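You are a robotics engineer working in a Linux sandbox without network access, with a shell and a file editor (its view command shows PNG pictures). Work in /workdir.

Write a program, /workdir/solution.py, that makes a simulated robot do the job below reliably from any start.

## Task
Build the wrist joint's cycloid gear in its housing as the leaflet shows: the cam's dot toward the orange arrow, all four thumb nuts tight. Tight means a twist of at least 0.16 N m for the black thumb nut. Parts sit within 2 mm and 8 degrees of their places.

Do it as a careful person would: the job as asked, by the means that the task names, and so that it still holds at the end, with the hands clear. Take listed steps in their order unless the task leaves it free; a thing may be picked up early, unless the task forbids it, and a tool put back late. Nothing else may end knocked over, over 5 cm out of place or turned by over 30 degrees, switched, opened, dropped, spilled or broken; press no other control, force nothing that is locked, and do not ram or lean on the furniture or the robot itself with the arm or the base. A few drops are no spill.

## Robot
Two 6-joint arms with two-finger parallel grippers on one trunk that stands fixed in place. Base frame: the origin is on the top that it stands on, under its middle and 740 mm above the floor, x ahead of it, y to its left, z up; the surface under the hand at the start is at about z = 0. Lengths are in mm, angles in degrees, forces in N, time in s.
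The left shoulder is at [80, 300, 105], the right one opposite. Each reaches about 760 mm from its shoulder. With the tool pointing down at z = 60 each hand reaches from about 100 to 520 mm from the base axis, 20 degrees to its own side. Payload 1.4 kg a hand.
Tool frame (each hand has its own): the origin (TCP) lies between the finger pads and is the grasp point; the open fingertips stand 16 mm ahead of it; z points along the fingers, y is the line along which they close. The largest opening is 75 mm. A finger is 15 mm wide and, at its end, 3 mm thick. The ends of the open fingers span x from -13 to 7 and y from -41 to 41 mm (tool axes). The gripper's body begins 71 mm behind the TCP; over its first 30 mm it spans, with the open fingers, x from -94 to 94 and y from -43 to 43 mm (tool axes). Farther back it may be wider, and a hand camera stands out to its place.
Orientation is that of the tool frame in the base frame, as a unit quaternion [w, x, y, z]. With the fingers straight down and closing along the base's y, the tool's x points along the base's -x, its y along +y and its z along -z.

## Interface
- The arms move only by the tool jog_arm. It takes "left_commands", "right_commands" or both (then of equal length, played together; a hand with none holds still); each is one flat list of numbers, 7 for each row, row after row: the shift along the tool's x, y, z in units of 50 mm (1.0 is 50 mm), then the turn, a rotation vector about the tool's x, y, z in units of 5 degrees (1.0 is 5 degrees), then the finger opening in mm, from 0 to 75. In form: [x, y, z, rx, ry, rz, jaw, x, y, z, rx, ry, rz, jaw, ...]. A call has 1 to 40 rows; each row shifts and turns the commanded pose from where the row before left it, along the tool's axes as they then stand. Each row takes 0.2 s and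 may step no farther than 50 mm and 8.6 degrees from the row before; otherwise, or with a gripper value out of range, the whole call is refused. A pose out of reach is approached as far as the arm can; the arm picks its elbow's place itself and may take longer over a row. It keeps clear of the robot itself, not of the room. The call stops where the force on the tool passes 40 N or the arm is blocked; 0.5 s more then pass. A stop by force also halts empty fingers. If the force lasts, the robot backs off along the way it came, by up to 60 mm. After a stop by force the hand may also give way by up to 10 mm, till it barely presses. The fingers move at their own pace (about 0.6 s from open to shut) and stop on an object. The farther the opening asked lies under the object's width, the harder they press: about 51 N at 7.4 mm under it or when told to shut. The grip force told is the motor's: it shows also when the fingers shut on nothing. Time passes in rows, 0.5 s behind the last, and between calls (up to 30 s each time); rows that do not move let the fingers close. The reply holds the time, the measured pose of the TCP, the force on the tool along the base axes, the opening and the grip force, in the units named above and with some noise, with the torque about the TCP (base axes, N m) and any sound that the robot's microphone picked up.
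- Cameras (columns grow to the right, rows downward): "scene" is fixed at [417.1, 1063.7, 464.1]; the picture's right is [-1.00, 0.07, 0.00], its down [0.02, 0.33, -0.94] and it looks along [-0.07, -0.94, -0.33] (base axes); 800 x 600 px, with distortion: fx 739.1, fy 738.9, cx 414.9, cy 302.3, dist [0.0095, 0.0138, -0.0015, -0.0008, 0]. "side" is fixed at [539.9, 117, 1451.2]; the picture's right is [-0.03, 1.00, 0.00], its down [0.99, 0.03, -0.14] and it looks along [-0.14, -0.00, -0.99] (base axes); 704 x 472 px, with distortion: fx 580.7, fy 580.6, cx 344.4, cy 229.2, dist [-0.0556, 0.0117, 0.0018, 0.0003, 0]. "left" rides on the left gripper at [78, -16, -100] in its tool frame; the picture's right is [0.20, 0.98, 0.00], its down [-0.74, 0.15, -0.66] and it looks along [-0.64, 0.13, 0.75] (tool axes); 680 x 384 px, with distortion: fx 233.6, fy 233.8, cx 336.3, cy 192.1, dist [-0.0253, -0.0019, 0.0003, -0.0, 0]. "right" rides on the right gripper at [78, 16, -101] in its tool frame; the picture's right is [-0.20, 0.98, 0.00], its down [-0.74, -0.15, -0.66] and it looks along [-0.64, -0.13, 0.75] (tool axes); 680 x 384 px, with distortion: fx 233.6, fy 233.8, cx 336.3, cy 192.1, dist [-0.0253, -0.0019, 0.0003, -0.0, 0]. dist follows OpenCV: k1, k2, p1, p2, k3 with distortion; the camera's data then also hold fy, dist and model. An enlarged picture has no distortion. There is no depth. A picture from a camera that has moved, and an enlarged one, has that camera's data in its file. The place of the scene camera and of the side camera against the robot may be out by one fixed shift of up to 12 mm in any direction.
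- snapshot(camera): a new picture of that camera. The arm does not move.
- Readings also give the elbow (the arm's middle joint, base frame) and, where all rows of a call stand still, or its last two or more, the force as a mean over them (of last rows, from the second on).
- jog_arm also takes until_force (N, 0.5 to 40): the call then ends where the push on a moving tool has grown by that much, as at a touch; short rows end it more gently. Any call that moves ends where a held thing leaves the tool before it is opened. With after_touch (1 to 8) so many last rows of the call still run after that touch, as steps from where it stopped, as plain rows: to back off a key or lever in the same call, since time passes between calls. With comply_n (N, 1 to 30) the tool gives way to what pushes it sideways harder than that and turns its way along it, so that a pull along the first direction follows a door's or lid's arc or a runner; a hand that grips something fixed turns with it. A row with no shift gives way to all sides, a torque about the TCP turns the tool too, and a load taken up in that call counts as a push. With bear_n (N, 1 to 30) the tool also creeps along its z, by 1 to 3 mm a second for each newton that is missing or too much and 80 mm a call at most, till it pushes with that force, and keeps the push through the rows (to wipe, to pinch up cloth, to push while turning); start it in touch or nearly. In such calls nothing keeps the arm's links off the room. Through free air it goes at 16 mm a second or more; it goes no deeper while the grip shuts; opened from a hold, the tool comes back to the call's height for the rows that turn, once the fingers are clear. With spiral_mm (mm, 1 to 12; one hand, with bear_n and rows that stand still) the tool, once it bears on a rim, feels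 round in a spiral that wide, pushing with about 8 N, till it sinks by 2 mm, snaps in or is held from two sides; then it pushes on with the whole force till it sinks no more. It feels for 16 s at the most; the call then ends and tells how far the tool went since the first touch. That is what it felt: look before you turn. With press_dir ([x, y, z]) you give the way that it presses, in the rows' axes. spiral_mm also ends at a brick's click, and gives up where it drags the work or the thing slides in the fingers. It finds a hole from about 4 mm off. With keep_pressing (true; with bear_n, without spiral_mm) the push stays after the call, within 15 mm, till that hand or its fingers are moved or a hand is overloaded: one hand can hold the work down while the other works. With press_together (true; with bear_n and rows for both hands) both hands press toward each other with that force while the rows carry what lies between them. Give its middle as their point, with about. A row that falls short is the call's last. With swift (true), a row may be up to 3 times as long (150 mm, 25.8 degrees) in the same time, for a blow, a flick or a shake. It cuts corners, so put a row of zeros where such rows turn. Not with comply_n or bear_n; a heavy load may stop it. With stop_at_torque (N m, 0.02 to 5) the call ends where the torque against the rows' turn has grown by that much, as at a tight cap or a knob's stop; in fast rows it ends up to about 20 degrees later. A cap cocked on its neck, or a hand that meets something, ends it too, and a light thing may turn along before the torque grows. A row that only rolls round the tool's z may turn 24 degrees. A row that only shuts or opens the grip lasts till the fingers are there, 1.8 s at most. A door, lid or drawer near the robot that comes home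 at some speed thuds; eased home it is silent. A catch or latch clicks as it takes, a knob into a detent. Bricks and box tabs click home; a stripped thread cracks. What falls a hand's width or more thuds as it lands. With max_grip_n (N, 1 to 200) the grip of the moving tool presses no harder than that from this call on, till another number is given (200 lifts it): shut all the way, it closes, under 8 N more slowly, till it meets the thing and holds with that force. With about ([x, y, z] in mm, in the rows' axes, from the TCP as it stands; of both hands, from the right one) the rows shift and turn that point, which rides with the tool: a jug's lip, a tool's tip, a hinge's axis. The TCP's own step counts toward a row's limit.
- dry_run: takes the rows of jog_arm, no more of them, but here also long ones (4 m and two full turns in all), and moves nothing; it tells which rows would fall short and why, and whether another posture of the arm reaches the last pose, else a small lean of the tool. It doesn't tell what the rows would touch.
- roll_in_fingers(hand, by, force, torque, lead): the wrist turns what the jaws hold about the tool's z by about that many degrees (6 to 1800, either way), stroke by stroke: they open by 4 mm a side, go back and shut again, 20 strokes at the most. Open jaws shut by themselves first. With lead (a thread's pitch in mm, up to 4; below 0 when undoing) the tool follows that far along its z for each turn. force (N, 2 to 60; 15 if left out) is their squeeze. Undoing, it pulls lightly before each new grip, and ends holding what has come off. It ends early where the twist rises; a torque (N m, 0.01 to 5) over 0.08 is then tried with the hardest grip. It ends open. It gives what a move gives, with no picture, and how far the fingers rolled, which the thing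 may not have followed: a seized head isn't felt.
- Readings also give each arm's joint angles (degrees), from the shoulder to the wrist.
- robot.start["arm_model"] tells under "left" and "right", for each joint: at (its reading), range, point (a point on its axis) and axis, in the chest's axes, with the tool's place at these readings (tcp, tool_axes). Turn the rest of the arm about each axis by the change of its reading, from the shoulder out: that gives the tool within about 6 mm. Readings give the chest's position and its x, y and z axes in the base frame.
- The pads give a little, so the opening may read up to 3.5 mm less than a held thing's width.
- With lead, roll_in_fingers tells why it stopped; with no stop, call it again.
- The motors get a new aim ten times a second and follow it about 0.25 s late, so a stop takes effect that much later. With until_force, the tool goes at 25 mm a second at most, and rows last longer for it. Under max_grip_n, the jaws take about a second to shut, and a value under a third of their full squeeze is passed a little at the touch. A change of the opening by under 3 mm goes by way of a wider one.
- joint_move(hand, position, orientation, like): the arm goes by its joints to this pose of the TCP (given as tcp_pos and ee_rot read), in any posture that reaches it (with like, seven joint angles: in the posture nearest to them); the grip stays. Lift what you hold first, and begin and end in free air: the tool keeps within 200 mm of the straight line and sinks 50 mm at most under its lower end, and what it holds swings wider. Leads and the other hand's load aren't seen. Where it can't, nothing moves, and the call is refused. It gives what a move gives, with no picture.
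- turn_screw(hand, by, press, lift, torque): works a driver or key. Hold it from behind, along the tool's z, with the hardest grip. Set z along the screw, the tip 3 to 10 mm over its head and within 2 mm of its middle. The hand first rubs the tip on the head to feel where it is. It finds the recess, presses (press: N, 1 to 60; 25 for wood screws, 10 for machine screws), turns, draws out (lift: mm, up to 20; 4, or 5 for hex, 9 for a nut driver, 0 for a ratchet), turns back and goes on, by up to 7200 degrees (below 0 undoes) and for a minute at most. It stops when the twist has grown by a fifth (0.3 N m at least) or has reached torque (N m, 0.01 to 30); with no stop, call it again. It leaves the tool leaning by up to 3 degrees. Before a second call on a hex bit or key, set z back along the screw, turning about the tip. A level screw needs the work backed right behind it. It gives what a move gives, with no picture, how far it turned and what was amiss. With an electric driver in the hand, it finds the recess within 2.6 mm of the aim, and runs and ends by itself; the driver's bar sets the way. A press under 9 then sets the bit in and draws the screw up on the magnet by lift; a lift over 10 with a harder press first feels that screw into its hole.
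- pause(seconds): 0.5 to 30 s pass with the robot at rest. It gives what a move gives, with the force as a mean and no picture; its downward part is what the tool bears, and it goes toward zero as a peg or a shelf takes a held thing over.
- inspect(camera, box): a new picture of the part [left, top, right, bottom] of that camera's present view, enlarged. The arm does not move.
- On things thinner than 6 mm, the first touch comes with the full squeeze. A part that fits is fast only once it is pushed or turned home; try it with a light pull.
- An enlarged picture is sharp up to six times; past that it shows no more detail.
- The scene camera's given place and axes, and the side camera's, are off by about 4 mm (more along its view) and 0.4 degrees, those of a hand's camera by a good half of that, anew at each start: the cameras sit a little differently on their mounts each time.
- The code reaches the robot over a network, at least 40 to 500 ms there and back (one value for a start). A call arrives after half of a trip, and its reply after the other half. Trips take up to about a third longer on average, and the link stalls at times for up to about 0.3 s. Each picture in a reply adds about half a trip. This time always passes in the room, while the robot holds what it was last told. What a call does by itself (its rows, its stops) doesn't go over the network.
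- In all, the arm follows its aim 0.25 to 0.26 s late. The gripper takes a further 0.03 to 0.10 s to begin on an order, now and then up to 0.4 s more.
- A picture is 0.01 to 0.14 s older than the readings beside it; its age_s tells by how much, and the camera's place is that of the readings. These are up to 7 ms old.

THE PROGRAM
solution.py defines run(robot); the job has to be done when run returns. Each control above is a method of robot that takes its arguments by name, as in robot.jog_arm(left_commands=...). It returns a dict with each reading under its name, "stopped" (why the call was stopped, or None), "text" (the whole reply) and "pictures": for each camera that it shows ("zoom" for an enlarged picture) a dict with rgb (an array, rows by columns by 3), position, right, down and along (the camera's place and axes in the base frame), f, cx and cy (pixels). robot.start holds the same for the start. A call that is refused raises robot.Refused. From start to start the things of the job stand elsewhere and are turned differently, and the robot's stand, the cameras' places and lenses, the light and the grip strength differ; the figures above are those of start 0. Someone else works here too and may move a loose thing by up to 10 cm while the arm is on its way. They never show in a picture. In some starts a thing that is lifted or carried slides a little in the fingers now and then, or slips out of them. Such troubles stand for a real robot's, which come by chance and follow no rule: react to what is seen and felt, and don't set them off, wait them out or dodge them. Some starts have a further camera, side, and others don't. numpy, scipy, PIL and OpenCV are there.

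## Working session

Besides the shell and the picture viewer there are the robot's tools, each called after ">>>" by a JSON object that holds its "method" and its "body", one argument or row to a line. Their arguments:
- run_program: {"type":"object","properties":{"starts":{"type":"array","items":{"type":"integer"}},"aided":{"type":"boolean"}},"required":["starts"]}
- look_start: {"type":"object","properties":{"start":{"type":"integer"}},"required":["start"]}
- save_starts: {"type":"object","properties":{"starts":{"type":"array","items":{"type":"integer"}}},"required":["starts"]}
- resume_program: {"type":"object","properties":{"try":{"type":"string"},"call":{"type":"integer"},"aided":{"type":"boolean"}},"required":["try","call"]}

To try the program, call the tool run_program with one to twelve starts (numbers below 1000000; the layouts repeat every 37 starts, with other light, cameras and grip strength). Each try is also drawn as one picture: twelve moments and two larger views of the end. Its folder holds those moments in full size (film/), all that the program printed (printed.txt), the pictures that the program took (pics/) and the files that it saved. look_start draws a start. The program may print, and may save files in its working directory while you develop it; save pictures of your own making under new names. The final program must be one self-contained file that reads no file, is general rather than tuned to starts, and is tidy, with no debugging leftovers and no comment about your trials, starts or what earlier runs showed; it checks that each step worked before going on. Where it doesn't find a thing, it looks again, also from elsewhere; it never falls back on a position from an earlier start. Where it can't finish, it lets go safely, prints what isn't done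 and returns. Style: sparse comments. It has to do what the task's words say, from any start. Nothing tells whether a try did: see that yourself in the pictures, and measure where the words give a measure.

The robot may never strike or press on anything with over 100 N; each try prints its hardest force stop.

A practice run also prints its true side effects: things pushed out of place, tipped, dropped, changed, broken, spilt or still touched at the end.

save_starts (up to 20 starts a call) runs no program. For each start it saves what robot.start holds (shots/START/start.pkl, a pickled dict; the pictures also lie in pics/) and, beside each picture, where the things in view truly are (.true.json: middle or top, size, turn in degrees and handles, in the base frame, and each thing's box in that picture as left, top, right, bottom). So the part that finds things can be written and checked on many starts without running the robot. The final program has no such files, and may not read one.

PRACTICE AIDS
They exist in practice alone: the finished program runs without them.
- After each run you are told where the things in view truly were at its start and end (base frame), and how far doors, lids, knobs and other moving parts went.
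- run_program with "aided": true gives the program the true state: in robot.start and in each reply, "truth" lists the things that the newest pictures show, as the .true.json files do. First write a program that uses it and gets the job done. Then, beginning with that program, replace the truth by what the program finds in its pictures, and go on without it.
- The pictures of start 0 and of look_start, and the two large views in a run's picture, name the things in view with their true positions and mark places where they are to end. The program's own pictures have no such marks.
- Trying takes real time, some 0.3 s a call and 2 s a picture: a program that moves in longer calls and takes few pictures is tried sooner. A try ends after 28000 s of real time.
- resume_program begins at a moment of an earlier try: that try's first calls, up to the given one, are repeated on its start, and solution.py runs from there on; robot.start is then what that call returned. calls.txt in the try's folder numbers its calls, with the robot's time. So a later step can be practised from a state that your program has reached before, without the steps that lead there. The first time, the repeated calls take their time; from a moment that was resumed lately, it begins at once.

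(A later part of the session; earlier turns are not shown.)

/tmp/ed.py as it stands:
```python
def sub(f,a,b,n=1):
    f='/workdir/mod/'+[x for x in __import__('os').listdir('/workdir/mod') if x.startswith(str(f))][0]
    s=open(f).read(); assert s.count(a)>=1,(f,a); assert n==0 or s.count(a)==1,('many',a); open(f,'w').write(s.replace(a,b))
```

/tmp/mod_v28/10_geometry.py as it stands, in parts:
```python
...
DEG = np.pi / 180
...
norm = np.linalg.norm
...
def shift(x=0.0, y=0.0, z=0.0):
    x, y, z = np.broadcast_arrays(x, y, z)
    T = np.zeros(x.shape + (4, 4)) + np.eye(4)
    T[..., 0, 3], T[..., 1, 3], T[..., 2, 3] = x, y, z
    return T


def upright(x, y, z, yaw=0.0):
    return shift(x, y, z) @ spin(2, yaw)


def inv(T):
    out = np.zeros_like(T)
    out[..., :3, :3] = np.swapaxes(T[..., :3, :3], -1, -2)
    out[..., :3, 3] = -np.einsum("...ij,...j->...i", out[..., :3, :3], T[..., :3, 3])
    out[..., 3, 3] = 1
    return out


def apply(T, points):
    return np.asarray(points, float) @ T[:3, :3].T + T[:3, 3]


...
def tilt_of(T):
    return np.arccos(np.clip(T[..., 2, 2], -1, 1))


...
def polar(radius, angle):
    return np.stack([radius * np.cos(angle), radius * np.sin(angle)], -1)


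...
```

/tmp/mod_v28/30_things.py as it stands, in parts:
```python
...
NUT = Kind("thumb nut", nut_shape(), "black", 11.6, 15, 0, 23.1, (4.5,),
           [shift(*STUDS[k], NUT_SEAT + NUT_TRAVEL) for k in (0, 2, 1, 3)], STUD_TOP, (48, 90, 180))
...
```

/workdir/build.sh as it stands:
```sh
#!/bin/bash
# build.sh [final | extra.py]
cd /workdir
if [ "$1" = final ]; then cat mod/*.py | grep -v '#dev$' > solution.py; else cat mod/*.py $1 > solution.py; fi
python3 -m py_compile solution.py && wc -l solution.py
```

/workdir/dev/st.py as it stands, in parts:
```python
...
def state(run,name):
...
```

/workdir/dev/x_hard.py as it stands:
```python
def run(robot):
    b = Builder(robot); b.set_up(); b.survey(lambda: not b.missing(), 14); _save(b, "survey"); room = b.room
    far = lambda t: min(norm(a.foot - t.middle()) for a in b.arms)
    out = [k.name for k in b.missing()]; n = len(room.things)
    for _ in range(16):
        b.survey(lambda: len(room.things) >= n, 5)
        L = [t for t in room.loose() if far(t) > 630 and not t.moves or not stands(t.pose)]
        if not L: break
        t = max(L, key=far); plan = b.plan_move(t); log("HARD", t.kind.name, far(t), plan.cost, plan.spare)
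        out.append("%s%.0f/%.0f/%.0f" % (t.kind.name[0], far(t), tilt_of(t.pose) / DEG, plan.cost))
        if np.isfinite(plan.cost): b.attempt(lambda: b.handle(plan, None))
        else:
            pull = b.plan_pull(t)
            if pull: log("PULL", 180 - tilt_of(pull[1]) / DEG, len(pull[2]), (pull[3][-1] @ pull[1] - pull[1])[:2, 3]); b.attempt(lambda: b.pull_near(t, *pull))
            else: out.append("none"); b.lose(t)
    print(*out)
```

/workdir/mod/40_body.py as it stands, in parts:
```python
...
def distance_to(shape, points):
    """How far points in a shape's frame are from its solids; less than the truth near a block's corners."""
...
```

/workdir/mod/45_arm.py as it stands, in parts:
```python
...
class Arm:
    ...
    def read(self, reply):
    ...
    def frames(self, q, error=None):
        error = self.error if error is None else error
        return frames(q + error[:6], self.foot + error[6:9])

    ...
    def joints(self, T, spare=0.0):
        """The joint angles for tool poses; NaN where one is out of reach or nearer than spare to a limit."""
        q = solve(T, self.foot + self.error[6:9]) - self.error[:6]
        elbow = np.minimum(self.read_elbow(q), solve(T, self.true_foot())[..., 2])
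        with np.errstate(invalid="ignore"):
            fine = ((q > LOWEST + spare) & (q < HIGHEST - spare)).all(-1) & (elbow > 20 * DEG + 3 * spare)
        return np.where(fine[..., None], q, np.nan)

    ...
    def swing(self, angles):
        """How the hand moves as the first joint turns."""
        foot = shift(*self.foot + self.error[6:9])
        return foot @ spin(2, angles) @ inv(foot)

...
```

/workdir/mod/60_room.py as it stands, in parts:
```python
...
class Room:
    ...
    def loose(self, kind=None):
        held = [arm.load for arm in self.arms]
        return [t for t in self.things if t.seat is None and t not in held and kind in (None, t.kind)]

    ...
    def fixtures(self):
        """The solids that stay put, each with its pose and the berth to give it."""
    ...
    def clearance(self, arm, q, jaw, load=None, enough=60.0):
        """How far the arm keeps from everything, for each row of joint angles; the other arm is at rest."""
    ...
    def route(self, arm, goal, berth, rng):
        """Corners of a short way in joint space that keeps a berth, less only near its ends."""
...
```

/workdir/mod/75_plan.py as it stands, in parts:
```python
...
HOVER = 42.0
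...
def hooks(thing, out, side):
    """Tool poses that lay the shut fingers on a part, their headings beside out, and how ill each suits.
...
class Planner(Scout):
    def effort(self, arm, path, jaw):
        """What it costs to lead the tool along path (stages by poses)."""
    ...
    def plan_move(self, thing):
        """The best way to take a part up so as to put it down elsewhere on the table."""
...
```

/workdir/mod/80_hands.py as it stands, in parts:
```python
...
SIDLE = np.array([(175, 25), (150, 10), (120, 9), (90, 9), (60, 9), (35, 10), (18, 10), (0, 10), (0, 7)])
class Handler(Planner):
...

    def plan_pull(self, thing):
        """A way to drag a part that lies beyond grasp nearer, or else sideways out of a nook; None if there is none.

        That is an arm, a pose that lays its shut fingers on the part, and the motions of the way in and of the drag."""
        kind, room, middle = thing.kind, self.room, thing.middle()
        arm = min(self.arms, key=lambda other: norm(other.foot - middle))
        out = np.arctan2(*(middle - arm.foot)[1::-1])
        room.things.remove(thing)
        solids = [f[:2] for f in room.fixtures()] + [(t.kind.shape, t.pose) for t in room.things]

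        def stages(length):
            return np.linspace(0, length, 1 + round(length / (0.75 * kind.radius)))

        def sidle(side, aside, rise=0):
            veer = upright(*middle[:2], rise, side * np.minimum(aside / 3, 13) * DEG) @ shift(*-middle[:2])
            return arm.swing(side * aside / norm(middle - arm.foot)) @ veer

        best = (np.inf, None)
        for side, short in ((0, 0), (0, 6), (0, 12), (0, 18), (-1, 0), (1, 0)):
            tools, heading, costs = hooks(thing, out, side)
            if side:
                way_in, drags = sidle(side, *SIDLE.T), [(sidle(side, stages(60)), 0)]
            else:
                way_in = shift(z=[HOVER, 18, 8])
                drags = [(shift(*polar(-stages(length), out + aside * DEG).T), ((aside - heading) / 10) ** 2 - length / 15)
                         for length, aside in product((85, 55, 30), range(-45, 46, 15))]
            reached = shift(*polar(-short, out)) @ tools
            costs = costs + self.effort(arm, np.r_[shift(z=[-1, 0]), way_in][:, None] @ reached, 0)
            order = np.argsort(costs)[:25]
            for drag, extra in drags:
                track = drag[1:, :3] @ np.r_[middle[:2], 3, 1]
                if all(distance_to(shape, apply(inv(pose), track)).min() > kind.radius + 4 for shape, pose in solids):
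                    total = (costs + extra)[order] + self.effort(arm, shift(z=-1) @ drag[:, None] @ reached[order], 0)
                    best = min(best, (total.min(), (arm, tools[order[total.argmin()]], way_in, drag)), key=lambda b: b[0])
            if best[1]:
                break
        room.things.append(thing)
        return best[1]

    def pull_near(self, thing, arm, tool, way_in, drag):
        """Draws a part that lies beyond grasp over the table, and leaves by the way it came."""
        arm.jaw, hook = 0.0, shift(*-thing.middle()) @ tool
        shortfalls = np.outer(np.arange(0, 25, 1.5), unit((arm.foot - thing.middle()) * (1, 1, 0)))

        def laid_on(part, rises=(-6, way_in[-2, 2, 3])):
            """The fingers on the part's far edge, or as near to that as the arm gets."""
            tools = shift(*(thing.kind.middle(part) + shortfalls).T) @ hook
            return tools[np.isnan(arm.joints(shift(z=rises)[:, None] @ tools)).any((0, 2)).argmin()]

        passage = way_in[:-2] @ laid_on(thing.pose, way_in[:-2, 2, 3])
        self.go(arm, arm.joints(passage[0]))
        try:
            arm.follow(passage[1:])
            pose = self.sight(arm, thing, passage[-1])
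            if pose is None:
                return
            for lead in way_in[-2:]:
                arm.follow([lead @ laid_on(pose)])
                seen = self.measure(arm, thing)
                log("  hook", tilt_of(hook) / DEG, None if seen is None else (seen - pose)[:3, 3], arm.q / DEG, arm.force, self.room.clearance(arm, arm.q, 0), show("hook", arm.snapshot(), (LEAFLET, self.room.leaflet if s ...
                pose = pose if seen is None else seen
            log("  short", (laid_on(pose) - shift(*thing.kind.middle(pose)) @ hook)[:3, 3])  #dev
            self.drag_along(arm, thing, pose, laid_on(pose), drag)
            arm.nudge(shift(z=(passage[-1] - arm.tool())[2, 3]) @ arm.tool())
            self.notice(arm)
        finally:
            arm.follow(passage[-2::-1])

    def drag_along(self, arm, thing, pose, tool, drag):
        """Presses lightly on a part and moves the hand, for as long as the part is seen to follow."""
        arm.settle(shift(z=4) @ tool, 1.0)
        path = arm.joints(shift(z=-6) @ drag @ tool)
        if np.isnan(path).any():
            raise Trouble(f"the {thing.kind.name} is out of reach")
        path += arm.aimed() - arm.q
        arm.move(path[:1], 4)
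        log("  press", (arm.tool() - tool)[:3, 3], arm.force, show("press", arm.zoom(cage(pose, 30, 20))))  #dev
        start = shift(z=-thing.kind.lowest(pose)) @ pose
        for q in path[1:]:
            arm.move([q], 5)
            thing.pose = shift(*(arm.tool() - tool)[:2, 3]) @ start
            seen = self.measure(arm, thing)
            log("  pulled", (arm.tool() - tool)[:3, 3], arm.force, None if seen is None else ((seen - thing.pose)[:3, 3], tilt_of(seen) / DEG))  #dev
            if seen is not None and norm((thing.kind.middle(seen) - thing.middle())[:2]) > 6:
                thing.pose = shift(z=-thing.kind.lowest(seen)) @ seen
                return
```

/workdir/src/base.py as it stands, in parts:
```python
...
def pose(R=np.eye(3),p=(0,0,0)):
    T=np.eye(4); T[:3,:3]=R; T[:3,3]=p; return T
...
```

```bash
cd /workdir && cat mod/70_eyes.py
```

```text
# ---------------------------------------------------------------- getting about and looking

# Spots of the table in the housing's frame; a row of them runs close along each edge of its plate.
TABLE_CELLS = np.array([(x, y, -PLATE_HEIGHT) for x in range(-660, 661, 22) for y in range(-462, 353, 22)])


def cage(pose, radius, height):
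    """Points round an upright cylinder."""
    return apply(pose, np.c_[np.tile(ring_of(8, radius), (2, 1)), np.repeat([0, height], 8)])


def tilted(pose, angle):
    return [pose @ spin(0, a * angle) @ spin(1, b * angle) for a in (0, -1, 1) for b in (0, -1, 1)]


def turned_like(pose, model, kind):
    """Of the poses that a part's symmetry makes the same, the one turned most like the model."""
    if kind in (ROLLER, BEARING) and pose[:3, 2] @ model[:3, 2] < 0:
        pose = pose @ shift(z=kind.height) @ spin(0, np.pi)
    turn = yaw_of(inv(pose) @ model)
    return pose @ spin(2, turn - wrap(turn, 2 * np.pi / kind.folds) if kind.folds else turn)


def merit(fit):
    return fit.quality * fit.count / (fit.count + 15)


def best_fit(picture, shape, guesses, spread, reach, others=(), expected=None):
    fits = [refine([picture], shape, pose, spread, reach, others, expected) for _, pose in guesses]
    return max(fits, key=merit, default=Fit(np.eye(4)))


def toward_table(kind, pose, eye):
    """Slides a pose along the line of sight onto the table; only part of the way in a flat view."""
    ray = unit(kind.middle(pose) - eye)
    return shift(*-ray * kind.lowest(pose) * ray[2] / max(ray[2] ** 2, 0.2)) @ pose


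def fit_resting(picture, kind, spot, tilt, span, others):
    """The best fit of a part that rests on the table at this tilt, up to span from the spot."""
    lying = 0 < tilt < np.pi
    turns = np.arange(0, 360 / kind.folds, 90 if lying else min(12, 130 / kind.radius)) if kind.folds else [0]
    poses = [kind.resting(spot, tilt, heading * DEG, turn * DEG)
             for heading in (range(0, 360, 15) if lying else [0]) for turn in turns]
    fits = [Fit(np.eye(4))]
    for _, pose in scan(picture, kind.shape, poses, span, others, size=50 + kind.radius * 1.5, keep=2)[:6 if lying else 4]:
        pose = toward_table(kind, pose, picture.place[:3, 3])
        vertical = np.outer(pose[2, :3], pose[2, :3])
        sway = (0.06 if lying else 0.006) ** 2 * np.eye(3) + 0.02 * (vertical + np.outer(UP, UP))
        doubt = block_diag(sway, 64 * np.eye(3) - 60 * vertical)
        fits.append(refine([picture], kind.shape, pose, doubt, 1 + kind.radius / 25, others))
    fit = max(fits, key=merit)
    axis = fit.pose[:3, 2]
    level = kind.resting((0, 0), tilt, np.arctan2(axis[1], axis[0]) if lying else 0.0)
    level = level @ spin(2, yaw_of(inv(level) @ fit.pose))
    fit.pose = shift(*kind.middle(fit.pose) - kind.middle(level)) @ level
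    return fit


def climb(picture, shape, guesses, span, others):
    """Improves guesses by trying ever smaller turns of them and steps along the line of sight."""
    for step in (1.0, 1.0, 0.6, 0.35):
        better = []
        for _, pose in guesses:
            toward = unit(pose[:3, 3] - picture.place[:3, 3])
            poses = [pose] + [shift(*toward * way * 9 * step) @ pose for way in (-1, 1)]
            poses += [pose @ spin(axis, way * 3 * DEG * step) for axis in range(3) for way in (-1, 1)]
            better.append(scan(picture, shape, poses, span * step, others, size=110 / step ** 0.6)[:1])
        guesses = sum(better, [])
    return guesses


def fit_fallen(picture, kind, middle, span, others):
    """The best fit of a part that may lie in any way, with its middle up to span from the line of sight to a point."""
    step = 20 if kind.radius < 20 else 14
    most = {ROLLER: 90, BEARING: 90, DISC: 45, COVER: 45}.get(kind, 180)
    turns = np.arange(0, 360 / kind.folds, 90 if kind is CAM else 1000 / (kind.radius + 40)) if kind.folds else [0]
    poses = [upright(*middle, heading) @ spin(1, tilt) @ upright(0, 0, -kind.height / 2, turn * DEG - heading)
             for tilt in np.linspace(0, most, round(most / step) + 1) * DEG
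             for heading in np.linspace(0, 2 * np.pi, int(360 * np.sin(tilt) / step) + 1, endpoint=False) for turn in turns]
    guesses = scan(picture, kind.shape, poses, span, others, size=50 + kind.radius)[:10]
    guesses = climb(picture, kind.shape, guesses, 2 + kind.radius / 8, others)
    return best_fit(picture, kind.shape, guesses, [0.15, 0.15, 0.15, 6, 6, 6], 1 + kind.radius / 25, others)


def well_seen(picture, kind, fit):
    return fit.count > 0.45 * len(kind.shape.edges(apply(inv(fit.pose), picture.place[:3, 3]))[0])


class Scout:
    """Moves the arms through free air, calibrates them and keeps the map of the room."""

    def __init__(self, robot):
        self.arms = [Arm(robot, name) for name in ("left", "right")]
        self.room = Room(self.arms)
        self.rng = np.random.default_rng(0)
        self.cells = TABLE_CELLS
        self.looks = np.zeros(len(self.cells))
        self.bare = np.zeros(len(self.cells), bool)
        self.dismissed = []
        self.fallen = []

    def go(self, arm, q, berth=22.0):
        for other in self.arms:
            if other is not arm and abs(other.aimed() - other.rest).max() > DEG:
                other.move(self.room.route(other, other.rest, 25.0, self.rng))
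        arm.move(self.room.route(arm, q, berth, self.rng))

    def viewpoints(self, arm, count, berth, lowest=100.0):
        """Random postures in free air with the camera looking down."""
        low, high = np.array([[-125, -45, 60, 35, -30, -110], [125, 60, 135, 84, 30, 110]]) * DEG
        q = self.rng.uniform(low, high, (count, 6))
        tools, cameras = arm.tool(q), arm.camera(q)
        fine = (tools[:, 2, 3] > lowest) & (tools[:, 2, 3] < 300) & (cameras[:, 2, 2] < -0.4) & (tools[:, 0, 3] > -30)
        fine[fine] = arm.strain(q[fine]) == 0
        return q[fine], lambda some: self.room.clearance(arm, some, 75, enough=berth + 1) >= berth

    def in_view(self, arm, q, points, jaw=75, screens=()):
        """For each posture, which points the camera has in its picture, clear of the hand and the screens."""
        back, eyes = inv(arm.tool(q)), arm.camera(q)[:, :3, 3]
        local = points @ back[:, :3, :3].swapaxes(1, 2) + back[:, None, :3, 3]
        seen = apply(inv(arm.mount()), local)
        shown = arm.lens.inside(arm.lens.pixels(seen), 12) & (seen[..., 2] > 50)
        for shape, pose in [(hand_shape(jaw), np.eye(4))] + [arm.cargo()] * bool(arm.load):
            shown[shown] = ~shape.hides(apply(inv(pose), local[shown]), apply(inv(pose), arm.mount()[:3, 3]))
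        for shape, pose in screens:
            eye, point = np.nonzero(shown)
            shown[shown] = ~shape.hides(apply(inv(pose), points)[point], apply(inv(pose), eyes)[eye])
        return shown

    def vantage(self, arm, tool, points, screens, share):
        """The nearest posture, with the tool turned as given, from which that share of the points shows."""
        steps = np.array([(0, 0, z) for z in (0, 35, 80)]
                         + [(*step, z) for far in (25, 50, 90) for step in ring_of(8, far) for z in (0, 35, 80)])
        steps = steps[np.argsort(norm(steps, axis=1))]
        best = (-np.inf, arm.joints(tool))
        for step, q in zip(steps, arm.joints(shift(*steps.T) @ tool, 2 * DEG)):
            score = share - 0.002 * norm(step)
            if score <= best[0]:
                break
            if np.isnan(q).any() or (step.any() and self.room.clearance(arm, q, arm.jaw, arm.cargo())[0] < 7):
                continue
            score -= max(share - self.in_view(arm, q[None], points, arm.jaw, screens).mean(), 0)
            score -= 0.1 * max(arm.strain(q) - arm.strain(best[1]), 0)
            best = max(best, (score, q), key=lambda option: option[0])
        return best[1]

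    def take_outlook(self, points, screens, spent=()):
        """Brings the arm that has the best close view of points near the housing there; spent are places to avoid."""
        options = []
        for arm in self.arms:
            q, clear = self.viewpoints(arm, 9000, 22.0)
            q = q[norm(arm.camera(q)[:, :3, 3] - points.mean(0), axis=1) < 340]
            eyes = arm.camera(q)[:, :3, 3]
            score = 8 * self.in_view(arm, q, points, arm.jaw, screens).mean(1) - 0.3 * norm(q - arm.q, axis=1)
            score += 3 * self.in_view(arm, q, cage(self.room.housing, 60, 30), arm.jaw).mean(1)
            rays = eyes - points.mean(0)
            score += 2 * unit(rays)[:, 2] - norm(rays, axis=1) / 90
            for eye in spent:
                score -= 4 * np.exp(-(norm(eyes - eye, axis=1) / 110) ** 2)
            order = np.argsort(-score)[:80]
            options += [(score[k], arm, q[k]) for k in order[clear(q[order])][:1]] if len(q) else []
        if not options:
            raise Trouble("there is no view of the housing")
        _, arm, q = max(options, key=lambda option: option[0])
        self.go(arm, q)
        return arm

    # ---- the housing

    def fit_housing(self, arm, guess, span):
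        """Finds the housing in an enlarged picture, up to span from the guess."""
        picture = arm.zoom(cage(guess @ shift(z=-12), 85 + 0.6 * span, 62))
        toward = unit(guess[:3, 3] - picture.place[:3, 3])
        others = POLE + [(t.kind.shape, t.pose) for t in self.room.built()]
        poses = [guess]
        if span > 20:
            poses = [shift(*toward * far) @ pose @ spin(2, yaw * DEG)
                     for far in (0, -14, 14, -28, 28) for pose in tilted(guess, 5 * DEG) for yaw in (0, -5, 5)]
        guesses = climb(picture, HOUSING, scan(picture, HOUSING, poses, span, others)[:4], 8, others)
        fit = best_fit(picture, HOUSING, guesses, [0.1, 0.1, 0.1, 30, 30, 30], 3, others)
        log("housing", arm.name, fit.quality, fit.count, step_of(inv(guess) @ fit.pose) / [DEG, DEG, DEG, 1, 1, 1], show("housing", picture, (HOUSING, fit.pose, others)))  #dev
        return fit if fit.quality > 0.55 and fit.count > 200 else None

    def find_housing(self):
        for inward, lean in ((20, 0), (40, 0), (5, 0), (30, 15), (55, 10)):
            for arm in self.arms[::-1]:
                self.go(arm, READY + np.array([-inward * arm.side, 0, 0, -lean, 0, 0]) * DEG)
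                for _, guess in housing_guesses(arm.snapshot())[:2]:
                    fit = self.fit_housing(arm, guess, 35)
                    if fit and norm(apply(fit.pose, [51.5, 0, 0]) - apply(guess, [51.5, 0, 0])) < 75:
                        self.room.housing = upright(*fit.pose[:2, 3], PLATE_HEIGHT, yaw_of(fit.pose))
                        self.take_in(arm, fit)
                        return arm
        raise Trouble("the housing was not found")

    def look_at_housing(self, arm, guess, doubt=1.0):
        """Where the housing shows from here; that takes up what the calibration leaves."""
        closed = bool(self.room.built(COVER))
        shape = CLOSED_HOUSING if closed else HOUSING
        others = [(t.kind.shape, t.pose) for t in self.room.built() if t.kind is NUT or not closed]
        if arm.load:
            others.append((arm.load.kind.shape, arm.held_pose()))
        picture = arm.zoom(cage(guess @ shift(z=-12), 80, 62))
        guesses = scan(picture, shape, [guess], 5 * doubt, others, size=200) + [(0, guess)]
        fit = best_fit(picture, shape, guesses, np.array([0.008, 0.008, 0.008, 2, 2, 2]) * doubt, 1.5, others, guess)
        log("  look", fit.quality, fit.count, step_of(inv(guess) @ fit.pose) / [DEG, DEG, DEG, 1, 1, 1], show("look", picture, (shape, fit.pose, others)))  #dev
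        return fit.pose if fit.quality > 0.55 and fit.count > 30 else guess

    def take_in(self, arm, fit):
        """Learns from a sighting, then moves the room's frame so that the arms' feet are where they belong."""
        arm.learn(fit, self.room.housing)
        known = [a for a in self.arms if a.sightings]
        for _ in range(3):
            rows, gaps = [], []
            for a in known:
                x, y, _ = a.true_foot()
                rows += [[1, 0, -y], [0, 1, x], [0, 0, 300]]
                gaps += [x - a.foot[0], y - a.foot[1], 300 * a.error[0]]
            x, y, yaw = -np.linalg.lstsq(np.array(rows), np.array(gaps), rcond=None)[0]
            self.room.housing = upright(x, y, 0, yaw) @ self.room.housing
            for a in known:
                a.error[6:9] = apply(upright(x, y, 0, yaw), a.foot + a.error[6:9]) - a.foot
                a.error[0] += yaw
                a.calibrate(self.room.housing)

    def find_fingertips(self, arm):
        tool = arm.tool()
        picture = arm.zoom(apply(tool, [(x, y, z) for x, z in ((16, 20), (-30, -12)) for y in (-52, 52)]))
        picture.hand = None
        guesses = scan(picture, FINGERTIPS, [tool @ shift(z=z) for z in (0, -3, 3)], 8, size=300)
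        fit = best_fit(picture, FINGERTIPS, guesses, [0.006, 0.006, 0.006, 2.5, 2.5, 2.5], 1.2, expected=tool)
        log("tips", arm.name, fit.quality, (inv(tool) @ fit.pose)[:3, 3], show("tips", picture, (FINGERTIPS, fit.pose)))  #dev
        if fit.quality > 0.75:
            arm.fingertips = (inv(picture.place) @ fit.pose)[:3, 3]

    def telling_view(self, arm):
        """The posture from which a look at the housing tells most about the arm's errors."""
        housing = self.room.housing
        q, clear = self.viewpoints(arm, 12000, 35.0 if len(arm.sightings) > 2 else 50.0, 125.0)
        eyes = arm.camera(q)[:, :3, 3] - housing[:3, 3]
        q = q[(norm(eyes, axis=1) < 430) & (unit(eyes)[:, 2] > 0.45)]
        q = q[self.in_view(arm, q, cage(housing, 72, 25)).mean(1) > 0.85][:250]
        q = q[clear(q)] if len(q) else q
        if len(q) == 0:
            raise Trouble(f"the {arm.name} camera has no view of the housing")
        seen = inv(arm.camera(q)) @ housing
        J = []
        for step in np.diag(arm.DOUBT):
            gaps = inv(housing) @ arm.camera(q, arm.error + 0.01 * step) @ seen
            J.append(np.c_[Rotation.from_matrix(gaps[:, :3, :3]).as_rotvec() / (0.2 * DEG), gaps[:, :3, 3] / 0.7] * 100)
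        J = np.stack(J, -1)
        gain = np.linalg.slogdet(arm.certainty + J.swapaxes(1, 2) @ J)[1] * bool(arm.sightings)
        return q[(gain - 0.5 * norm(q - arm.q, axis=1) + self.rng.normal(0, 0.1, len(q))).argmax()]

    def calibrate(self, arm):
        """Gives the wide pictures taken on the way, each with the joint angles it was taken at."""
        views = []
        for _ in range(14):
            if len(arm.sightings) >= 6:
                log("calib", arm.name, arm.error[:6] / DEG, arm.error[6:9], arm.error[9:12] / DEG, arm.error[12:], "chi", arm.chi)  #dev
                return views
            try:
                self.go(arm, self.telling_view(arm), 35.0)
            except Trouble:
                continue
            if arm.fingertips is None:
                self.find_fingertips(arm)
            span = (60, 35, 25, 16)[len(arm.sightings)] if len(arm.sightings) < 4 else 10
            fit = self.fit_housing(arm, self.room.housing, span)
            if fit:
                self.take_in(arm, fit)
                views.append((arm, arm.q, arm.snapshot()))
        raise Trouble(f"the {arm.name} arm could not be calibrated")

    def find_leaflet(self, views):
        pictures = []
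        for arm, q, picture in views:
            picture.place = arm.camera(q)
            pictures.append(picture)
        others = [(HOUSING_BULK, self.room.housing), *POLE]
        usual = self.room.housing @ LEAFLET_PLACE

        def match(pose):
            total = 0.0
            for picture in pictures:
                _, uv, normals = outline(picture, LEAFLET, pose, others)
                bins = np.rint(np.arctan2(normals[:, 1], normals[:, 0]) / np.pi * 12).astype(int) % 12
                u, v = np.rint(uv / 2 - 0.25).astype(int).T
                total += sum(picture.edge_maps(0.5)[b][y, x] - 0.15 for b, x, y in zip(bins, u, v))
            return total

        pose = usual
        for steps in ([shift(0, y) for y in range(-36, 37, 4)], [shift(x) for x in range(-100, 101, 4)]) * 2:
            pose = max((pose @ step for step in steps), key=match)
        fit = refine(pictures, LEAFLET, pose, [0.01, 0.01, 0.02, 10, 10, 5], 5, others)
        log("leaflet", fit.quality, fit.count, step_of(inv(usual) @ fit.pose) / [DEG, DEG, DEG, 1, 1, 1], show("leaf", pictures[-1], (LEAFLET, fit.pose, others)))  #dev
        if fit.quality > 0.4:
            self.room.leaflet = fit.pose

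    def set_up(self):
        for arm in self.arms:
            arm.move([READY + [-10 * DEG * arm.side, 0, 0, 0, 0, 0], arm.rest])
        first = self.find_housing()
        self.find_leaflet(self.calibrate(first) + self.calibrate(self.arms[first is self.arms[0]]))
        self.cells = apply(self.room.housing, TABLE_CELLS)

    # ---- loose parts

    def identify(self, arm, kinds, spot, span, but=None):
        """Looks closely at a spot of the table; gives the kind and pose of the part that is there."""
        radius, height = max(kind.radius for kind in kinds), max(kind.height for kind in kinds)
        picture = arm.zoom(cage(shift(*spot[:2]), radius + span + 3, height))
        others = self.room.screens(arm, but)
        lying = [(tilt, kind) for kind in kinds if but or kind in self.missing() for tilt in kind.lies]
        best = (0.7, None, None)
        for tilt, kind in [(0, kind) for kind in kinds] + sorted(lying, key=lambda pair: pair[0]):
            if tilt and best[0] > 0.93:
                break
            fit = fit_resting(picture, kind, spot, tilt * DEG, span, others)
            log("  ident", kind.name, tilt, fit.quality, fit.count, fit.pose[:3, 3], yaw_of(fit.pose) / DEG, show(kind.name + "_%d" % tilt, picture, (kind.shape, fit.pose, others)))  #dev
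            if fit.quality - 0.04 * bool(tilt) > best[0] and well_seen(picture, kind, fit):
                if but or stands_out(picture, arm.tone, kind, fit.pose, others):
                    best = (fit.quality, kind, fit.pose)
        return best[1:]

    def notice(self, arm):
        """Takes a wide picture and brings the map up to date with it."""
        picture, room = arm.snapshot(), self.room
        arm.tone = table_tone(picture)
        masks = colours(picture, arm.tone)
        gear = [(HOUSING_BULK, room.housing)] + [(t.kind.shape, t.pose) for t in room.built(COVER) + room.built(FLANGE)]
        grid = pixel_grid(picture, 4)
        spots = picture.on_level(grid.reshape(-1, 2), 6)
        eye = picture.place[:3, 3]
        near = (norm(spots - eye, axis=1) < min(620, 3.2 * eye[2])) & (spots[:, 0] > -220)

        def unhidden_by(screens, margin):
            mask = near.copy()
            mask[near] = unhidden(picture, spots[near], screens)
            mask = cv2.erode(mask.reshape(grid.shape[:2]).astype("u1"), np.ones((margin, margin), "u1"))
            return cv2.resize(mask, (picture.width, picture.height), interpolation=cv2.INTER_NEAREST) > 0

        def share(mask, points):
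            uv = np.rint(picture.project(points)).astype(int)
            shown = picture.inside(uv, 4) & (apply(inv(picture.place), points)[..., 2] > 20)
            return shown & mask[uv[..., 1].clip(0, picture.height - 1), uv[..., 0].clip(0, picture.width - 1)]

        clear = unhidden_by(room.screens(arm, HOUSING, parts=False), 3)
        free, up_to_gear = clear & unhidden_by(gear, 3), clear & unhidden_by(gear, 1)
        self.looks += share(clear, self.cells + 8 * UP) & unhidden(picture, self.cells + 8 * UP, gear)
        self.bare |= share(free & masks["table"], self.cells[:, None] + np.c_[ring_of(4, 9), [0, 16, 0, 16]]).all(1)
        for thing in room.loose():
            kind = thing.kind
            points = np.vstack([cage(thing.pose, kind.radius * part, kind.height * 0.9) for part in (0.3, 0.6, 0.85)])
            if thing.on_table() and share(free & masks["table"], points).mean() > 0.85:
                self.lose(thing)
        for colour in ("gold", "orange", "blue", "red", "black", "white"):
            kinds = [kind for kind in KINDS if kind.colour == colour and len(room.built(kind)) < len(kind.seats)]
            for centre, area, rim in patches(masks[colour] & (up_to_gear if colour in ("gold", "red") else free)):
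                for kind in kinds[:1]:
                    spot = picture.on_level([centre], min(kind.height / 2, 9))[0]
                    ray = apply(inv(picture.place), spot)
                    size = area * ray[2] ** 3 / norm(ray) / picture.f ** 2 / (np.pi * kind.radius ** 2)
                    if 0.07 < size < 3.5 and (masks["table"] & rim).sum() > 0.4 * (free & rim).sum():
                        self.examine(arm, kinds, spot)

    def examine(self, arm, kinds, spot):
        """Looks closely at a patch of colour, unless it is a known part or has twice turned out to be none."""
        colour = kinds[0].colour
        known = any(norm((t.middle() - spot)[:2]) < t.kind.radius * 0.9 + 7 for t in self.room.loose())
        if known or sum(c == colour and norm(s - spot) < 20 for c, s in self.dismissed) > 1:
            return
        kind, pose = self.identify(arm, kinds, spot, 8 + kinds[0].radius * 0.6)
        log("blob", colour, spot, kind and kind.name)  #dev
        if kind:
            self.enter(kind, pose)
        else:
            self.dismissed.append((colour, spot))

    def enter(self, kind, pose):
        """Puts a part on the map, in the stead of any that was thought to be there."""
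        room, new = self.room, Thing(kind, shift(z=-kind.lowest(pose)) @ pose)
        for thing in room.loose():
            if norm((thing.middle() - new.middle())[:2]) < max(kind.radius, thing.kind.radius) * 0.65 + 8:
                room.things.remove(thing)
                if thing.kind is kind:
                    thing.pose, new = turned_like(new.pose, thing.pose, kind), thing
        room.things.append(new)

    def lose(self, thing):
        """Takes a part off the map, and with it what was known of the table round it."""
        log("LOST", thing.kind.name, thing.pose[:3, 3])  #dev
        self.room.things.remove(thing)
        if not thing.on_table() and norm((thing.middle() - self.room.housing[:3, 3])[:2]) < 150:
            self.fallen.append(thing.kind)
        away = norm((self.cells - thing.middle())[:, :2], axis=1)
        self.looks[away < 260] = self.looks[away < 260].clip(None, 0)
        self.looks[away < 130] = -1
        self.bare[away < 260] = False
        self.dismissed = [(colour, spot) for colour, spot in self.dismissed if colour != thing.kind.colour]

    def missing(self):
        return [kind for kind in KINDS if sum(t.kind is kind for t in self.room.things) < len(kind.seats)]

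    def survey(self, done, views):
        """Looks over the table from new places till done() holds."""
        room = self.room
        screens = [(HOUSING_BULK, room.housing)] + [f[:2] for f in room.fixtures()]
        screens += [(t.kind.shape, t.pose) for t in room.built(COVER)]
        worth = np.exp(-((TABLE_CELLS[:, :2] / (520, 330)) ** 4).sum(1)) * (1 + 4 * (abs(TABLE_CELLS[:, :2]).max(1) < 90))
        worth *= np.min([norm(self.cells - arm.foot, axis=1) for arm in self.arms], 0) < 780
        for shape, pose in screens:
            worth[distance_to(shape, apply(inv(pose), self.cells + UP)) < 0] = 0
        for _ in range(views):
            if done():
                return
            wanted = worth * 0.15 ** self.looks
            cells, counts = np.unique(self.rng.choice(len(wanted), 250, p=wanted / wanted.sum()), return_counts=True)
            points, options = self.cells[cells] + 8 * UP, []
            for arm in self.arms:
                q, clear = self.viewpoints(arm, 2500, 26.0)
                eyes = arm.camera(q)[:, :3, 3]
                near = norm(points - eyes[:, None], axis=-1) < 2.6 * eyes[:, 2:].clip(0, 210)
                gain = (near & self.in_view(arm, q, points, 75, screens)) @ counts / (4 + norm(q - arm.q, axis=1))
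                order = np.argsort(-gain)[:60]
                options += [(gain[k], arm, q[k]) for k in order[clear(q[order])][:1]]
            _, arm, q = max(options, key=lambda option: option[0], default=(0, arm, arm.rest))
            try:
                self.go(arm, q)
            except Trouble:
                continue
            self.notice(arm)
            log("survey", arm.name, q / DEG, [k.name for k in self.missing()])  #dev
```

```bash
cd /workdir && python3 - <<'EOF'
import sys; sys.path.insert(0,'/tmp')
from ed import sub
s=open('/workdir/mod/80_hands.py').read()
a=s.index("    def plan_pull("); b=s.index("    def pull_near(")
new='''    def plan_pull(self, thing):
        """A way to drag a part that lies beyond grasp nearer, or else sideways out of a nook; None if there is none.

        That is an arm, a pose that lays its shut fingers on the part, and the motions of the way in and of the drag."""
        kind, room, middle = thing.kind, self.room, thing.middle()
        arm = min(self.arms, key=lambda other: norm(other.foot - middle))
        out = np.arctan2(*(middle - arm.foot)[1::-1])
        solids = [f[:2] for f in room.fixtures()] + [(t.kind.shape, t.pose) for t in room.things if t is not thing]

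        def stages(length):
            return np.linspace(0, length, 1 + round(length / (0.75 * kind.radius)))

        def sidle(side, aside, rise=0):
            veer = upright(*middle[:2], rise, side * np.minimum(aside / 3, 13) * DEG) @ shift(*-middle[:2])
            return arm.swing(side * aside / norm(middle - arm.foot)) @ veer

        for side, short in ((0, 0), (0, 6), (0, 12), (0, 18), (-1, 0), (1, 0)):
            tools, heading, costs = hooks(thing, out, side)
            if side:
                way_in, drags = sidle(side, *SIDLE.T), [(sidle(side, stages(60)), 0)]
            else:
                way_in = shift(z=[HOVER, 18, 8])
                drags = [(shift(*polar(-stages(length), out + aside * DEG).T), ((aside - heading) / 10) ** 2 - length / 15)
                         for length, aside in product((85, 55, 30), range(-45, 46, 15))]
            reached, options = shift(*polar(-short, out)) @ tools, []
            room.things.remove(thing)
            costs = costs + self.effort(arm, np.r_[shift(z=[-1, 0]), way_in][:, None] @ reached, 0)
            order = np.argsort(costs)[:25]
            for drag, extra in drags:
                track = drag[1:, :3] @ np.r_[middle[:2], 3, 1]
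                if all(distance_to(shape, apply(inv(pose), track)).min() > kind.radius + 4 for shape, pose in solids):
                    total = (costs + extra)[order] + self.effort(arm, shift(z=-1) @ drag[:, None] @ reached[order], 0)
                    options.append((total.min(), order[total.argmin()], drag))
            room.things.append(thing)
            cost, best, drag = min(options, key=lambda option: option[0], default=(np.inf, None, None))
            if np.isfinite(cost):
                with suppress(Trouble):
                    room.route(arm, arm.joints(way_in[0] @ reached[best]), 22.0, self.rng)
                    return arm, tools[best], way_in, drag
        return None

'''
open('/workdir/mod/80_hands.py','w').write(s[:a]+new+s[b:])
sub(80,"""            if seen is not None and norm((thing.kind.middle(seen) - thing.middle())[:2]) > 6:
                thing.pose""","""            if seen is None or abs(tilt_of(seen) - tilt_of(start)) > 20 * DEG:
                continue
            if norm((thing.kind.middle(seen) - thing.middle())[:2]) > 6:
                thing.pose""")
EOF
cat > /tmp/t18.py <<'EOF'
import sys; sys.path.insert(0,'/workdir/dev')
from st import *
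for run in ('030_start133','030_start22','030_start59','030_start96'):
  s=state(run,'survey')
  t=max(s.room.loose(NUT),key=lambda t:t.pose[0,3]); arm=s.arms[1]; s.room.things=[t]
  print(run,t.middle())
  for k in range(12):
    t0=time.time(); p=s.plan_pull(t)
    if not p: print('none'); break
    arm,tool,way,drag=p; s.room.things.remove(t)
    print(' ',len(way),len(drag),round(180-tilt_of(tool)/DEG),(arm.joints(tool)/DEG).round(),(drag[-1]@tool-tool)[:2,3].round(), s.room.clearance(arm,np.nan_to_num(arm.joints(way@tool)),0).round(),round(time.time()-t0,1))
    s.room.things.append(t); arm.jaw=0; arm.width=0
    q=arm.joints(way[0]@tool)
    if not np.isnan(q).any(): arm.q=q; arm.aim=frames(q,arm.foot)[6]
    t.pose=shift(-3,2)@drag[3]@t.pose if len(way)>3 else drag[2]@t.pose
    if s.plan_move(t).cost<99: print('  graspable'); break
EOF
python3 /tmp/t18.py
```

```text
030_start133 [ 775.82 -125.94    7.5 ]
  9 8 70 [  9.  70.  52. -15. -12.  75.] [ 14. -57.] [29. 14.  7.  9.  8.  3.  2.  2.  3.] 3.1
  9 8 70 [ 10.  66.  56. -16.  -2.  62.] [ 13. -57.] [34. 19. 16. 16. 14.  7.  5.  3.  4.] 3.0
  3 11 67 [   6.   70.   49.   -4.  -37. -106.] [-49. -70.] [3. 2. 2.] 2.1
  3 11 67 [   4.   66.   57.   -8.  -37. -106.] [-50. -69.] [5. 5. 4.] 1.8
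  3 11 64 [   4.   62.   61.   -4.  -36. -108.] [-67. -53.] [10.  7.  7.] 2.2
  3 11 64 [ -0.  64.  60.  -9. -22.  82.] [-79. -33.] [25. 13.  8.] 3.5
  graspable
030_start22 [ 782.31 -119.92    7.5 ]
  9 8 73 [ 10.  69.  53. -18. -12.  60.] [ 15. -55.] [30. 15. 11. 12. 10.  9.  7.  4.  4.] 2.1
  9 8 70 [ 10.  67.  56. -17.  -3.  71.] [ 13. -56.] [32. 17. 16. 16. 16. 12.  9.  7.  9.] 6.1
  3 4 67 [ 10.  67.  56. -14.  10.  98.] [-27. -13.] [ 7. 13.  8.] 1.9
  9 8 70 [ 10.  63.  62. -19.  10.  67.] [ 11. -61.] [32. 17. 16. 15. 15. 12.  8.  6.  6.] 24.1
  3 11 64 [   5.   63.   60.   -6.  -32. -104.] [-67. -53.] [12.  9.  9.] 2.9
  3 11 58 [   4.   60.   60.    3.  -29. -107.] [-67. -52.] [12.  9.  9.] 3.9
  3 11 55 [   4.   57.   64.    6.  -28. -108.] [-68. -51.] [13. 11. 10.] 5.4
  graspable
030_start59 [ 777.62 -119.77    7.5 ]
  9 8 70 [ 10.  70.  51. -14. -10.  76.] [ 15. -57.] [29. 14. 12. 13. 12.  7.  6.  3.  3.] 2.6
  9 8 70 [ 10.  67.  55. -16.  -0.  71.] [ 14. -58.] [31. 16. 15. 15. 15.  8.  7.  5.  5.] 3.8
  3 11 67 [   6.   70.   49.   -3.  -37. -105.] [-48. -70.] [6. 5. 5.] 2.0
  3 11 67 [   5.   67.   56.   -7.  -37. -105.] [-65. -54.] [8. 7. 7.] 2.8
  3 11 64 [   4.   63.   61.   -4.  -36. -107.] [-66. -53.] [10.  6.  6.] 3.4
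  3 11 64 [  0.  64.  60.  -9. -21.  82.] [-78. -34.] [25. 13.  8.] 3.6
  graspable
030_start96 [ 770.78 -122.85    7.5 ]
  9 8 70 [ 11.  69.  51. -14.  -7.  69.] [ 16. -59.] [29. 14. 13. 13.  9.  4.  2.  2.  2.] 2.9
  9 8 70 [ 10.  67.  55. -16.  -2.  71.] [ 14. -60.] [29. 14. 13. 13. 13.  7.  6.  5.  6.] 4.1
  3 7 67 [   5.   70.   48.   -1.  -41. -108.] [-31. -45.] [5. 5. 5.] 1.3
  3 11 64 [   5.   64.   57.   -3.  -36. -107.] [-49. -69.] [3. 3. 3.] 2.7
  3 11 64 [   4.   61.   64.   -6.  -36. -107.] [-51. -68.] [9. 5. 5.] 2.1
  3 11 58 [  0.  62.  58.  -1. -20.  96.] [-79. -32.] [28. 16. 11.] 3.2
  graspable
```

```bash
cd /workdir && sed -i 's/for _ in range(16):/for _ in range(22):/' dev/x_hard.py && ./build.sh dev/x_hard.py
```

```text
2462 solution.py
```

>>> {"method": "run_program", "body": {
  "starts": [133,22,59,96]
}}

```text
start 133: the program ran to its end; ended at 787 s after 562 calls; force stops 0; side effects: none; picture: runs/031_start133/film.png
truly, at the start (base frame, mm): eccentric cam middle [161.0, 192.0, 9.0], turned 121.0 degrees; bronze roller middle [435.0, -209.0, 8.0], turned 55.0 degrees; bronze roller middle [188.0, 73.0, 8.0], turned -103.0 degrees; bronze roller middle [163.0, -32.0, 8.0], turned 35.0 degrees; bronze roller middle [225.0, -165.0, 8.0], turned 84.0 degrees; bronze roller middle [62.0, -115.0, 8.0], turned 81.0 degrees; bronze roller middle [330.0, -49.0, 8.0], turned 83.0 degrees; bronze roller middle [281.0, -62.0, 8.0], turned 138.0 degrees; bronze roller middle [287.0, -169.0, 8.0], turned 17.0 degrees; cycloid disc middle [261.0, 48.0, 12.0], turned 157.0 degrees; output flange middle [457.0, -91.0, 20.0], turned -164.0 degrees; ball bearing middle [231.0, -269.0, 5.0], turned -161.0 degrees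; gear cover middle [516.0, -320.0, 11.0], turned -33.0 degrees; black thumb nut middle [691.0, -267.0, 8.0], turned -57.0 degrees; black thumb nut middle [401.0, -248.0, 8.0], turned -32.0 degrees; black thumb nut middle [404.0, -454.0, 8.0], turned -135.0 degrees
truly, at the end (base frame, mm): eccentric cam middle [161.0, 192.0, 9.0], turned 121.0 degrees; bronze roller middle [435.0, -209.0, 8.0], turned 55.0 degrees; bronze roller middle [188.0, 73.0, 8.0], turned -103.0 degrees; bronze roller middle [163.0, -32.0, 8.0], turned 35.0 degrees; bronze roller middle [225.0, -165.0, 8.0], turned 84.0 degrees; bronze roller middle [62.0, -115.0, 8.0], turned 81.0 degrees; bronze roller middle [330.0, -49.0, 8.0], turned 83.0 degrees; bronze roller middle [281.0, -62.0, 8.0], turned 138.0 degrees; bronze roller middle [287.0, -169.0, 8.0], turned 17.0 degrees; cycloid disc middle [261.0, 48.0, 12.0], turned 157.0 degrees; output flange middle [457.0, -91.0, 20.0], turned -164.0 degrees; ball bearing middle [231.0, -269.0, 5.0], turned -161.0 degrees; gear cover middle [516.0, -320.0, 11.0], turned -33.0 degrees; black thumb nut middle [404.0, -384.0, 8.0], turned -67.0 degrees; black thumb nut middle [401.0, -248.0, 8.0], turned -32.0 degrees; black thumb nut middle [404.0, -454.0, 8.0], turned -135.0 degrees
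t745/0/inf c735/0/inf c736/180/inf c737/90/inf c730/180/inf c735/180/inf t730/48/inf c708/180/inf t647/48/inf t728/48/inf t730/48/inf t731/48/inf t708/48/inf t720/90/inf t712/180/inf t697/180/inf t681/180/6 t637/0/1 t283/90/7 t283/48/2

start 22: the program ran to its end; ended at 910 s after 517 calls; force stops 0; side effects: none; picture: runs/031_start22/film.png
truly, at the start (base frame, mm): eccentric cam middle [161.0, 192.0, 9.0], turned 121.0 degrees; bronze roller middle [435.0, -209.0, 8.0], turned 55.0 degrees; bronze roller middle [188.0, 73.0, 8.0], turned -103.0 degrees; bronze roller middle [163.0, -32.0, 8.0], turned 35.0 degrees; bronze roller middle [225.0, -165.0, 8.0], turned 84.0 degrees; bronze roller middle [62.0, -115.0, 8.0], turned 81.0 degrees; bronze roller middle [330.0, -49.0, 8.0], turned 83.0 degrees; bronze roller middle [281.0, -62.0, 8.0], turned 138.0 degrees; bronze roller middle [287.0, -169.0, 8.0], turned 17.0 degrees; cycloid disc middle [261.0, 48.0, 12.0], turned 157.0 degrees; output flange middle [457.0, -91.0, 20.0], turned -164.0 degrees; ball bearing middle [231.0, -269.0, 5.0], turned -161.0 degrees; gear cover middle [516.0, -320.0, 11.0], turned -33.0 degrees; black thumb nut middle [691.0, -267.0, 8.0], turned -57.0 degrees; black thumb nut middle [401.0, -248.0, 8.0], turned -32.0 degrees; black thumb nut middle [404.0, -454.0, 8.0], turned -135.0 degrees
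truly, at the end (base frame, mm): eccentric cam middle [161.0, 192.0, 9.0], turned 121.0 degrees; bronze roller middle [435.0, -209.0, 8.0], turned 55.0 degrees; bronze roller middle [188.0, 73.0, 8.0], turned -103.0 degrees; bronze roller middle [163.0, -32.0, 8.0], turned 35.0 degrees; bronze roller middle [225.0, -165.0, 8.0], turned 84.0 degrees; bronze roller middle [62.0, -115.0, 8.0], turned 81.0 degrees; bronze roller middle [330.0, -49.0, 8.0], turned 83.0 degrees; bronze roller middle [281.0, -62.0, 8.0], turned 138.0 degrees; bronze roller middle [287.0, -169.0, 8.0], turned 17.0 degrees; cycloid disc middle [261.0, 48.0, 12.0], turned 157.0 degrees; output flange middle [457.0, -91.0, 20.0], turned -164.0 degrees; ball bearing middle [231.0, -269.0, 5.0], turned -161.0 degrees; gear cover middle [567.0, -366.0, 11.0], turned -36.0 degrees; black thumb nut middle [356.0, -523.0, 8.0], turned -85.0 degrees; black thumb nut middle [401.0, -248.0, 8.0], turned -32.0 degrees; black thumb nut middle [404.0, -454.0, 8.0], turned -135.0 degrees
t741/0/inf t741/0/inf t739/0/inf t738/0/inf t716/0/inf t722/48/inf t719/48/inf t714/90/inf t706/180/inf t683/180/inf t668/180/5 t633/0/1 t325/90/3

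start 59: the program ran to its end; ended at 745 s after 563 calls; force stops 0; side effects: none; picture: runs/031_start59/film.png
truly, at the start (base frame, mm): eccentric cam middle [161.0, 192.0, 9.0], turned 121.0 degrees; bronze roller middle [435.0, -209.0, 8.0], turned 55.0 degrees; bronze roller middle [188.0, 73.0, 8.0], turned -103.0 degrees; bronze roller middle [163.0, -32.0, 8.0], turned 35.0 degrees; bronze roller middle [225.0, -165.0, 8.0], turned 84.0 degrees; bronze roller middle [62.0, -115.0, 8.0], turned 81.0 degrees; bronze roller middle [330.0, -49.0, 8.0], turned 83.0 degrees; bronze roller middle [281.0, -62.0, 8.0], turned 138.0 degrees; bronze roller middle [287.0, -169.0, 8.0], turned 17.0 degrees; cycloid disc middle [261.0, 48.0, 12.0], turned 157.0 degrees; output flange middle [457.0, -91.0, 20.0], turned -164.0 degrees; ball bearing middle [231.0, -269.0, 5.0], turned -161.0 degrees; gear cover middle [516.0, -320.0, 11.0], turned -33.0 degrees; black thumb nut middle [691.0, -267.0, 8.0], turned -57.0 degrees; black thumb nut middle [401.0, -248.0, 8.0], turned -32.0 degrees; black thumb nut middle [404.0, -454.0, 8.0], turned -135.0 degrees
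truly, at the end (base frame, mm): eccentric cam middle [161.0, 192.0, 9.0], turned 121.0 degrees; bronze roller middle [435.0, -209.0, 8.0], turned 55.0 degrees; bronze roller middle [188.0, 73.0, 8.0], turned -103.0 degrees; bronze roller middle [163.0, -32.0, 8.0], turned 35.0 degrees; bronze roller middle [225.0, -165.0, 8.0], turned 84.0 degrees; bronze roller middle [62.0, -115.0, 8.0], turned 81.0 degrees; bronze roller middle [330.0, -49.0, 8.0], turned 83.0 degrees; bronze roller middle [281.0, -62.0, 8.0], turned 138.0 degrees; bronze roller middle [287.0, -169.0, 8.0], turned 17.0 degrees; cycloid disc middle [261.0, 48.0, 12.0], turned 157.0 degrees; output flange middle [457.0, -91.0, 20.0], turned -164.0 degrees; ball bearing middle [231.0, -269.0, 5.0], turned -161.0 degrees; gear cover middle [516.0, -320.0, 11.0], turned -33.0 degrees; black thumb nut middle [374.0, -384.0, 8.0], turned -66.0 degrees; black thumb nut middle [401.0, -248.0, 8.0], turned -32.0 degrees; black thumb nut middle [404.0, -454.0, 8.0], turned -135.0 degrees
t738/0/inf t740/0/inf none t724/0/inf t738/0/inf t739/0/inf t740/0/inf t725/0/inf t737/0/inf t738/0/inf t709/0/inf t715/0/inf t688/0/inf t632/0/1

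start 96: the program ran to its end; ended at 476 s after 350 calls; force stops 0; side effects: none; picture: runs/031_start96/film.png
truly, at the start (base frame, mm): eccentric cam middle [161.0, 192.0, 9.0], turned 121.0 degrees; bronze roller middle [435.0, -209.0, 8.0], turned 55.0 degrees; bronze roller middle [188.0, 73.0, 8.0], turned -103.0 degrees; bronze roller middle [163.0, -32.0, 8.0], turned 35.0 degrees; bronze roller middle [225.0, -165.0, 8.0], turned 84.0 degrees; bronze roller middle [62.0, -115.0, 8.0], turned 81.0 degrees; bronze roller middle [330.0, -49.0, 8.0], turned 83.0 degrees; bronze roller middle [281.0, -62.0, 8.0], turned 138.0 degrees; bronze roller middle [287.0, -169.0, 8.0], turned 17.0 degrees; cycloid disc middle [261.0, 48.0, 12.0], turned 157.0 degrees; output flange middle [457.0, -91.0, 20.0], turned -164.0 degrees; ball bearing middle [231.0, -269.0, 5.0], turned -161.0 degrees; gear cover middle [516.0, -320.0, 11.0], turned -33.0 degrees; black thumb nut middle [691.0, -267.0, 8.0], turned -57.0 degrees; black thumb nut middle [401.0, -248.0, 8.0], turned -32.0 degrees; black thumb nut middle [404.0, -454.0, 8.0], turned -135.0 degrees
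truly, at the end (base frame, mm): eccentric cam middle [161.0, 192.0, 9.0], turned 121.0 degrees; bronze roller middle [435.0, -209.0, 8.0], turned 55.0 degrees; bronze roller middle [188.0, 73.0, 8.0], turned -103.0 degrees; bronze roller middle [163.0, -32.0, 8.0], turned 35.0 degrees; bronze roller middle [225.0, -165.0, 8.0], turned 84.0 degrees; bronze roller middle [62.0, -115.0, 8.0], turned 81.0 degrees; bronze roller middle [330.0, -49.0, 8.0], turned 83.0 degrees; bronze roller middle [281.0, -62.0, 8.0], turned 138.0 degrees; bronze roller middle [287.0, -169.0, 8.0], turned 17.0 degrees; cycloid disc middle [261.0, 48.0, 12.0], turned 157.0 degrees; output flange middle [457.0, -91.0, 20.0], turned -164.0 degrees; ball bearing middle [231.0, -269.0, 5.0], turned -161.0 degrees; gear cover middle [516.0, -320.0, 11.0], turned -33.0 degrees; black thumb nut middle [337.0, -414.0, 8.0], turned -66.0 degrees; black thumb nut middle [401.0, -248.0, 8.0], turned -32.0 degrees; black thumb nut middle [404.0, -454.0, 8.0], turned -135.0 degrees
t742/0/inf t747/0/inf t733/0/inf t724/0/inf t716/0/inf t705/0/inf t697/0/inf t679/0/6 t639/0/1
```

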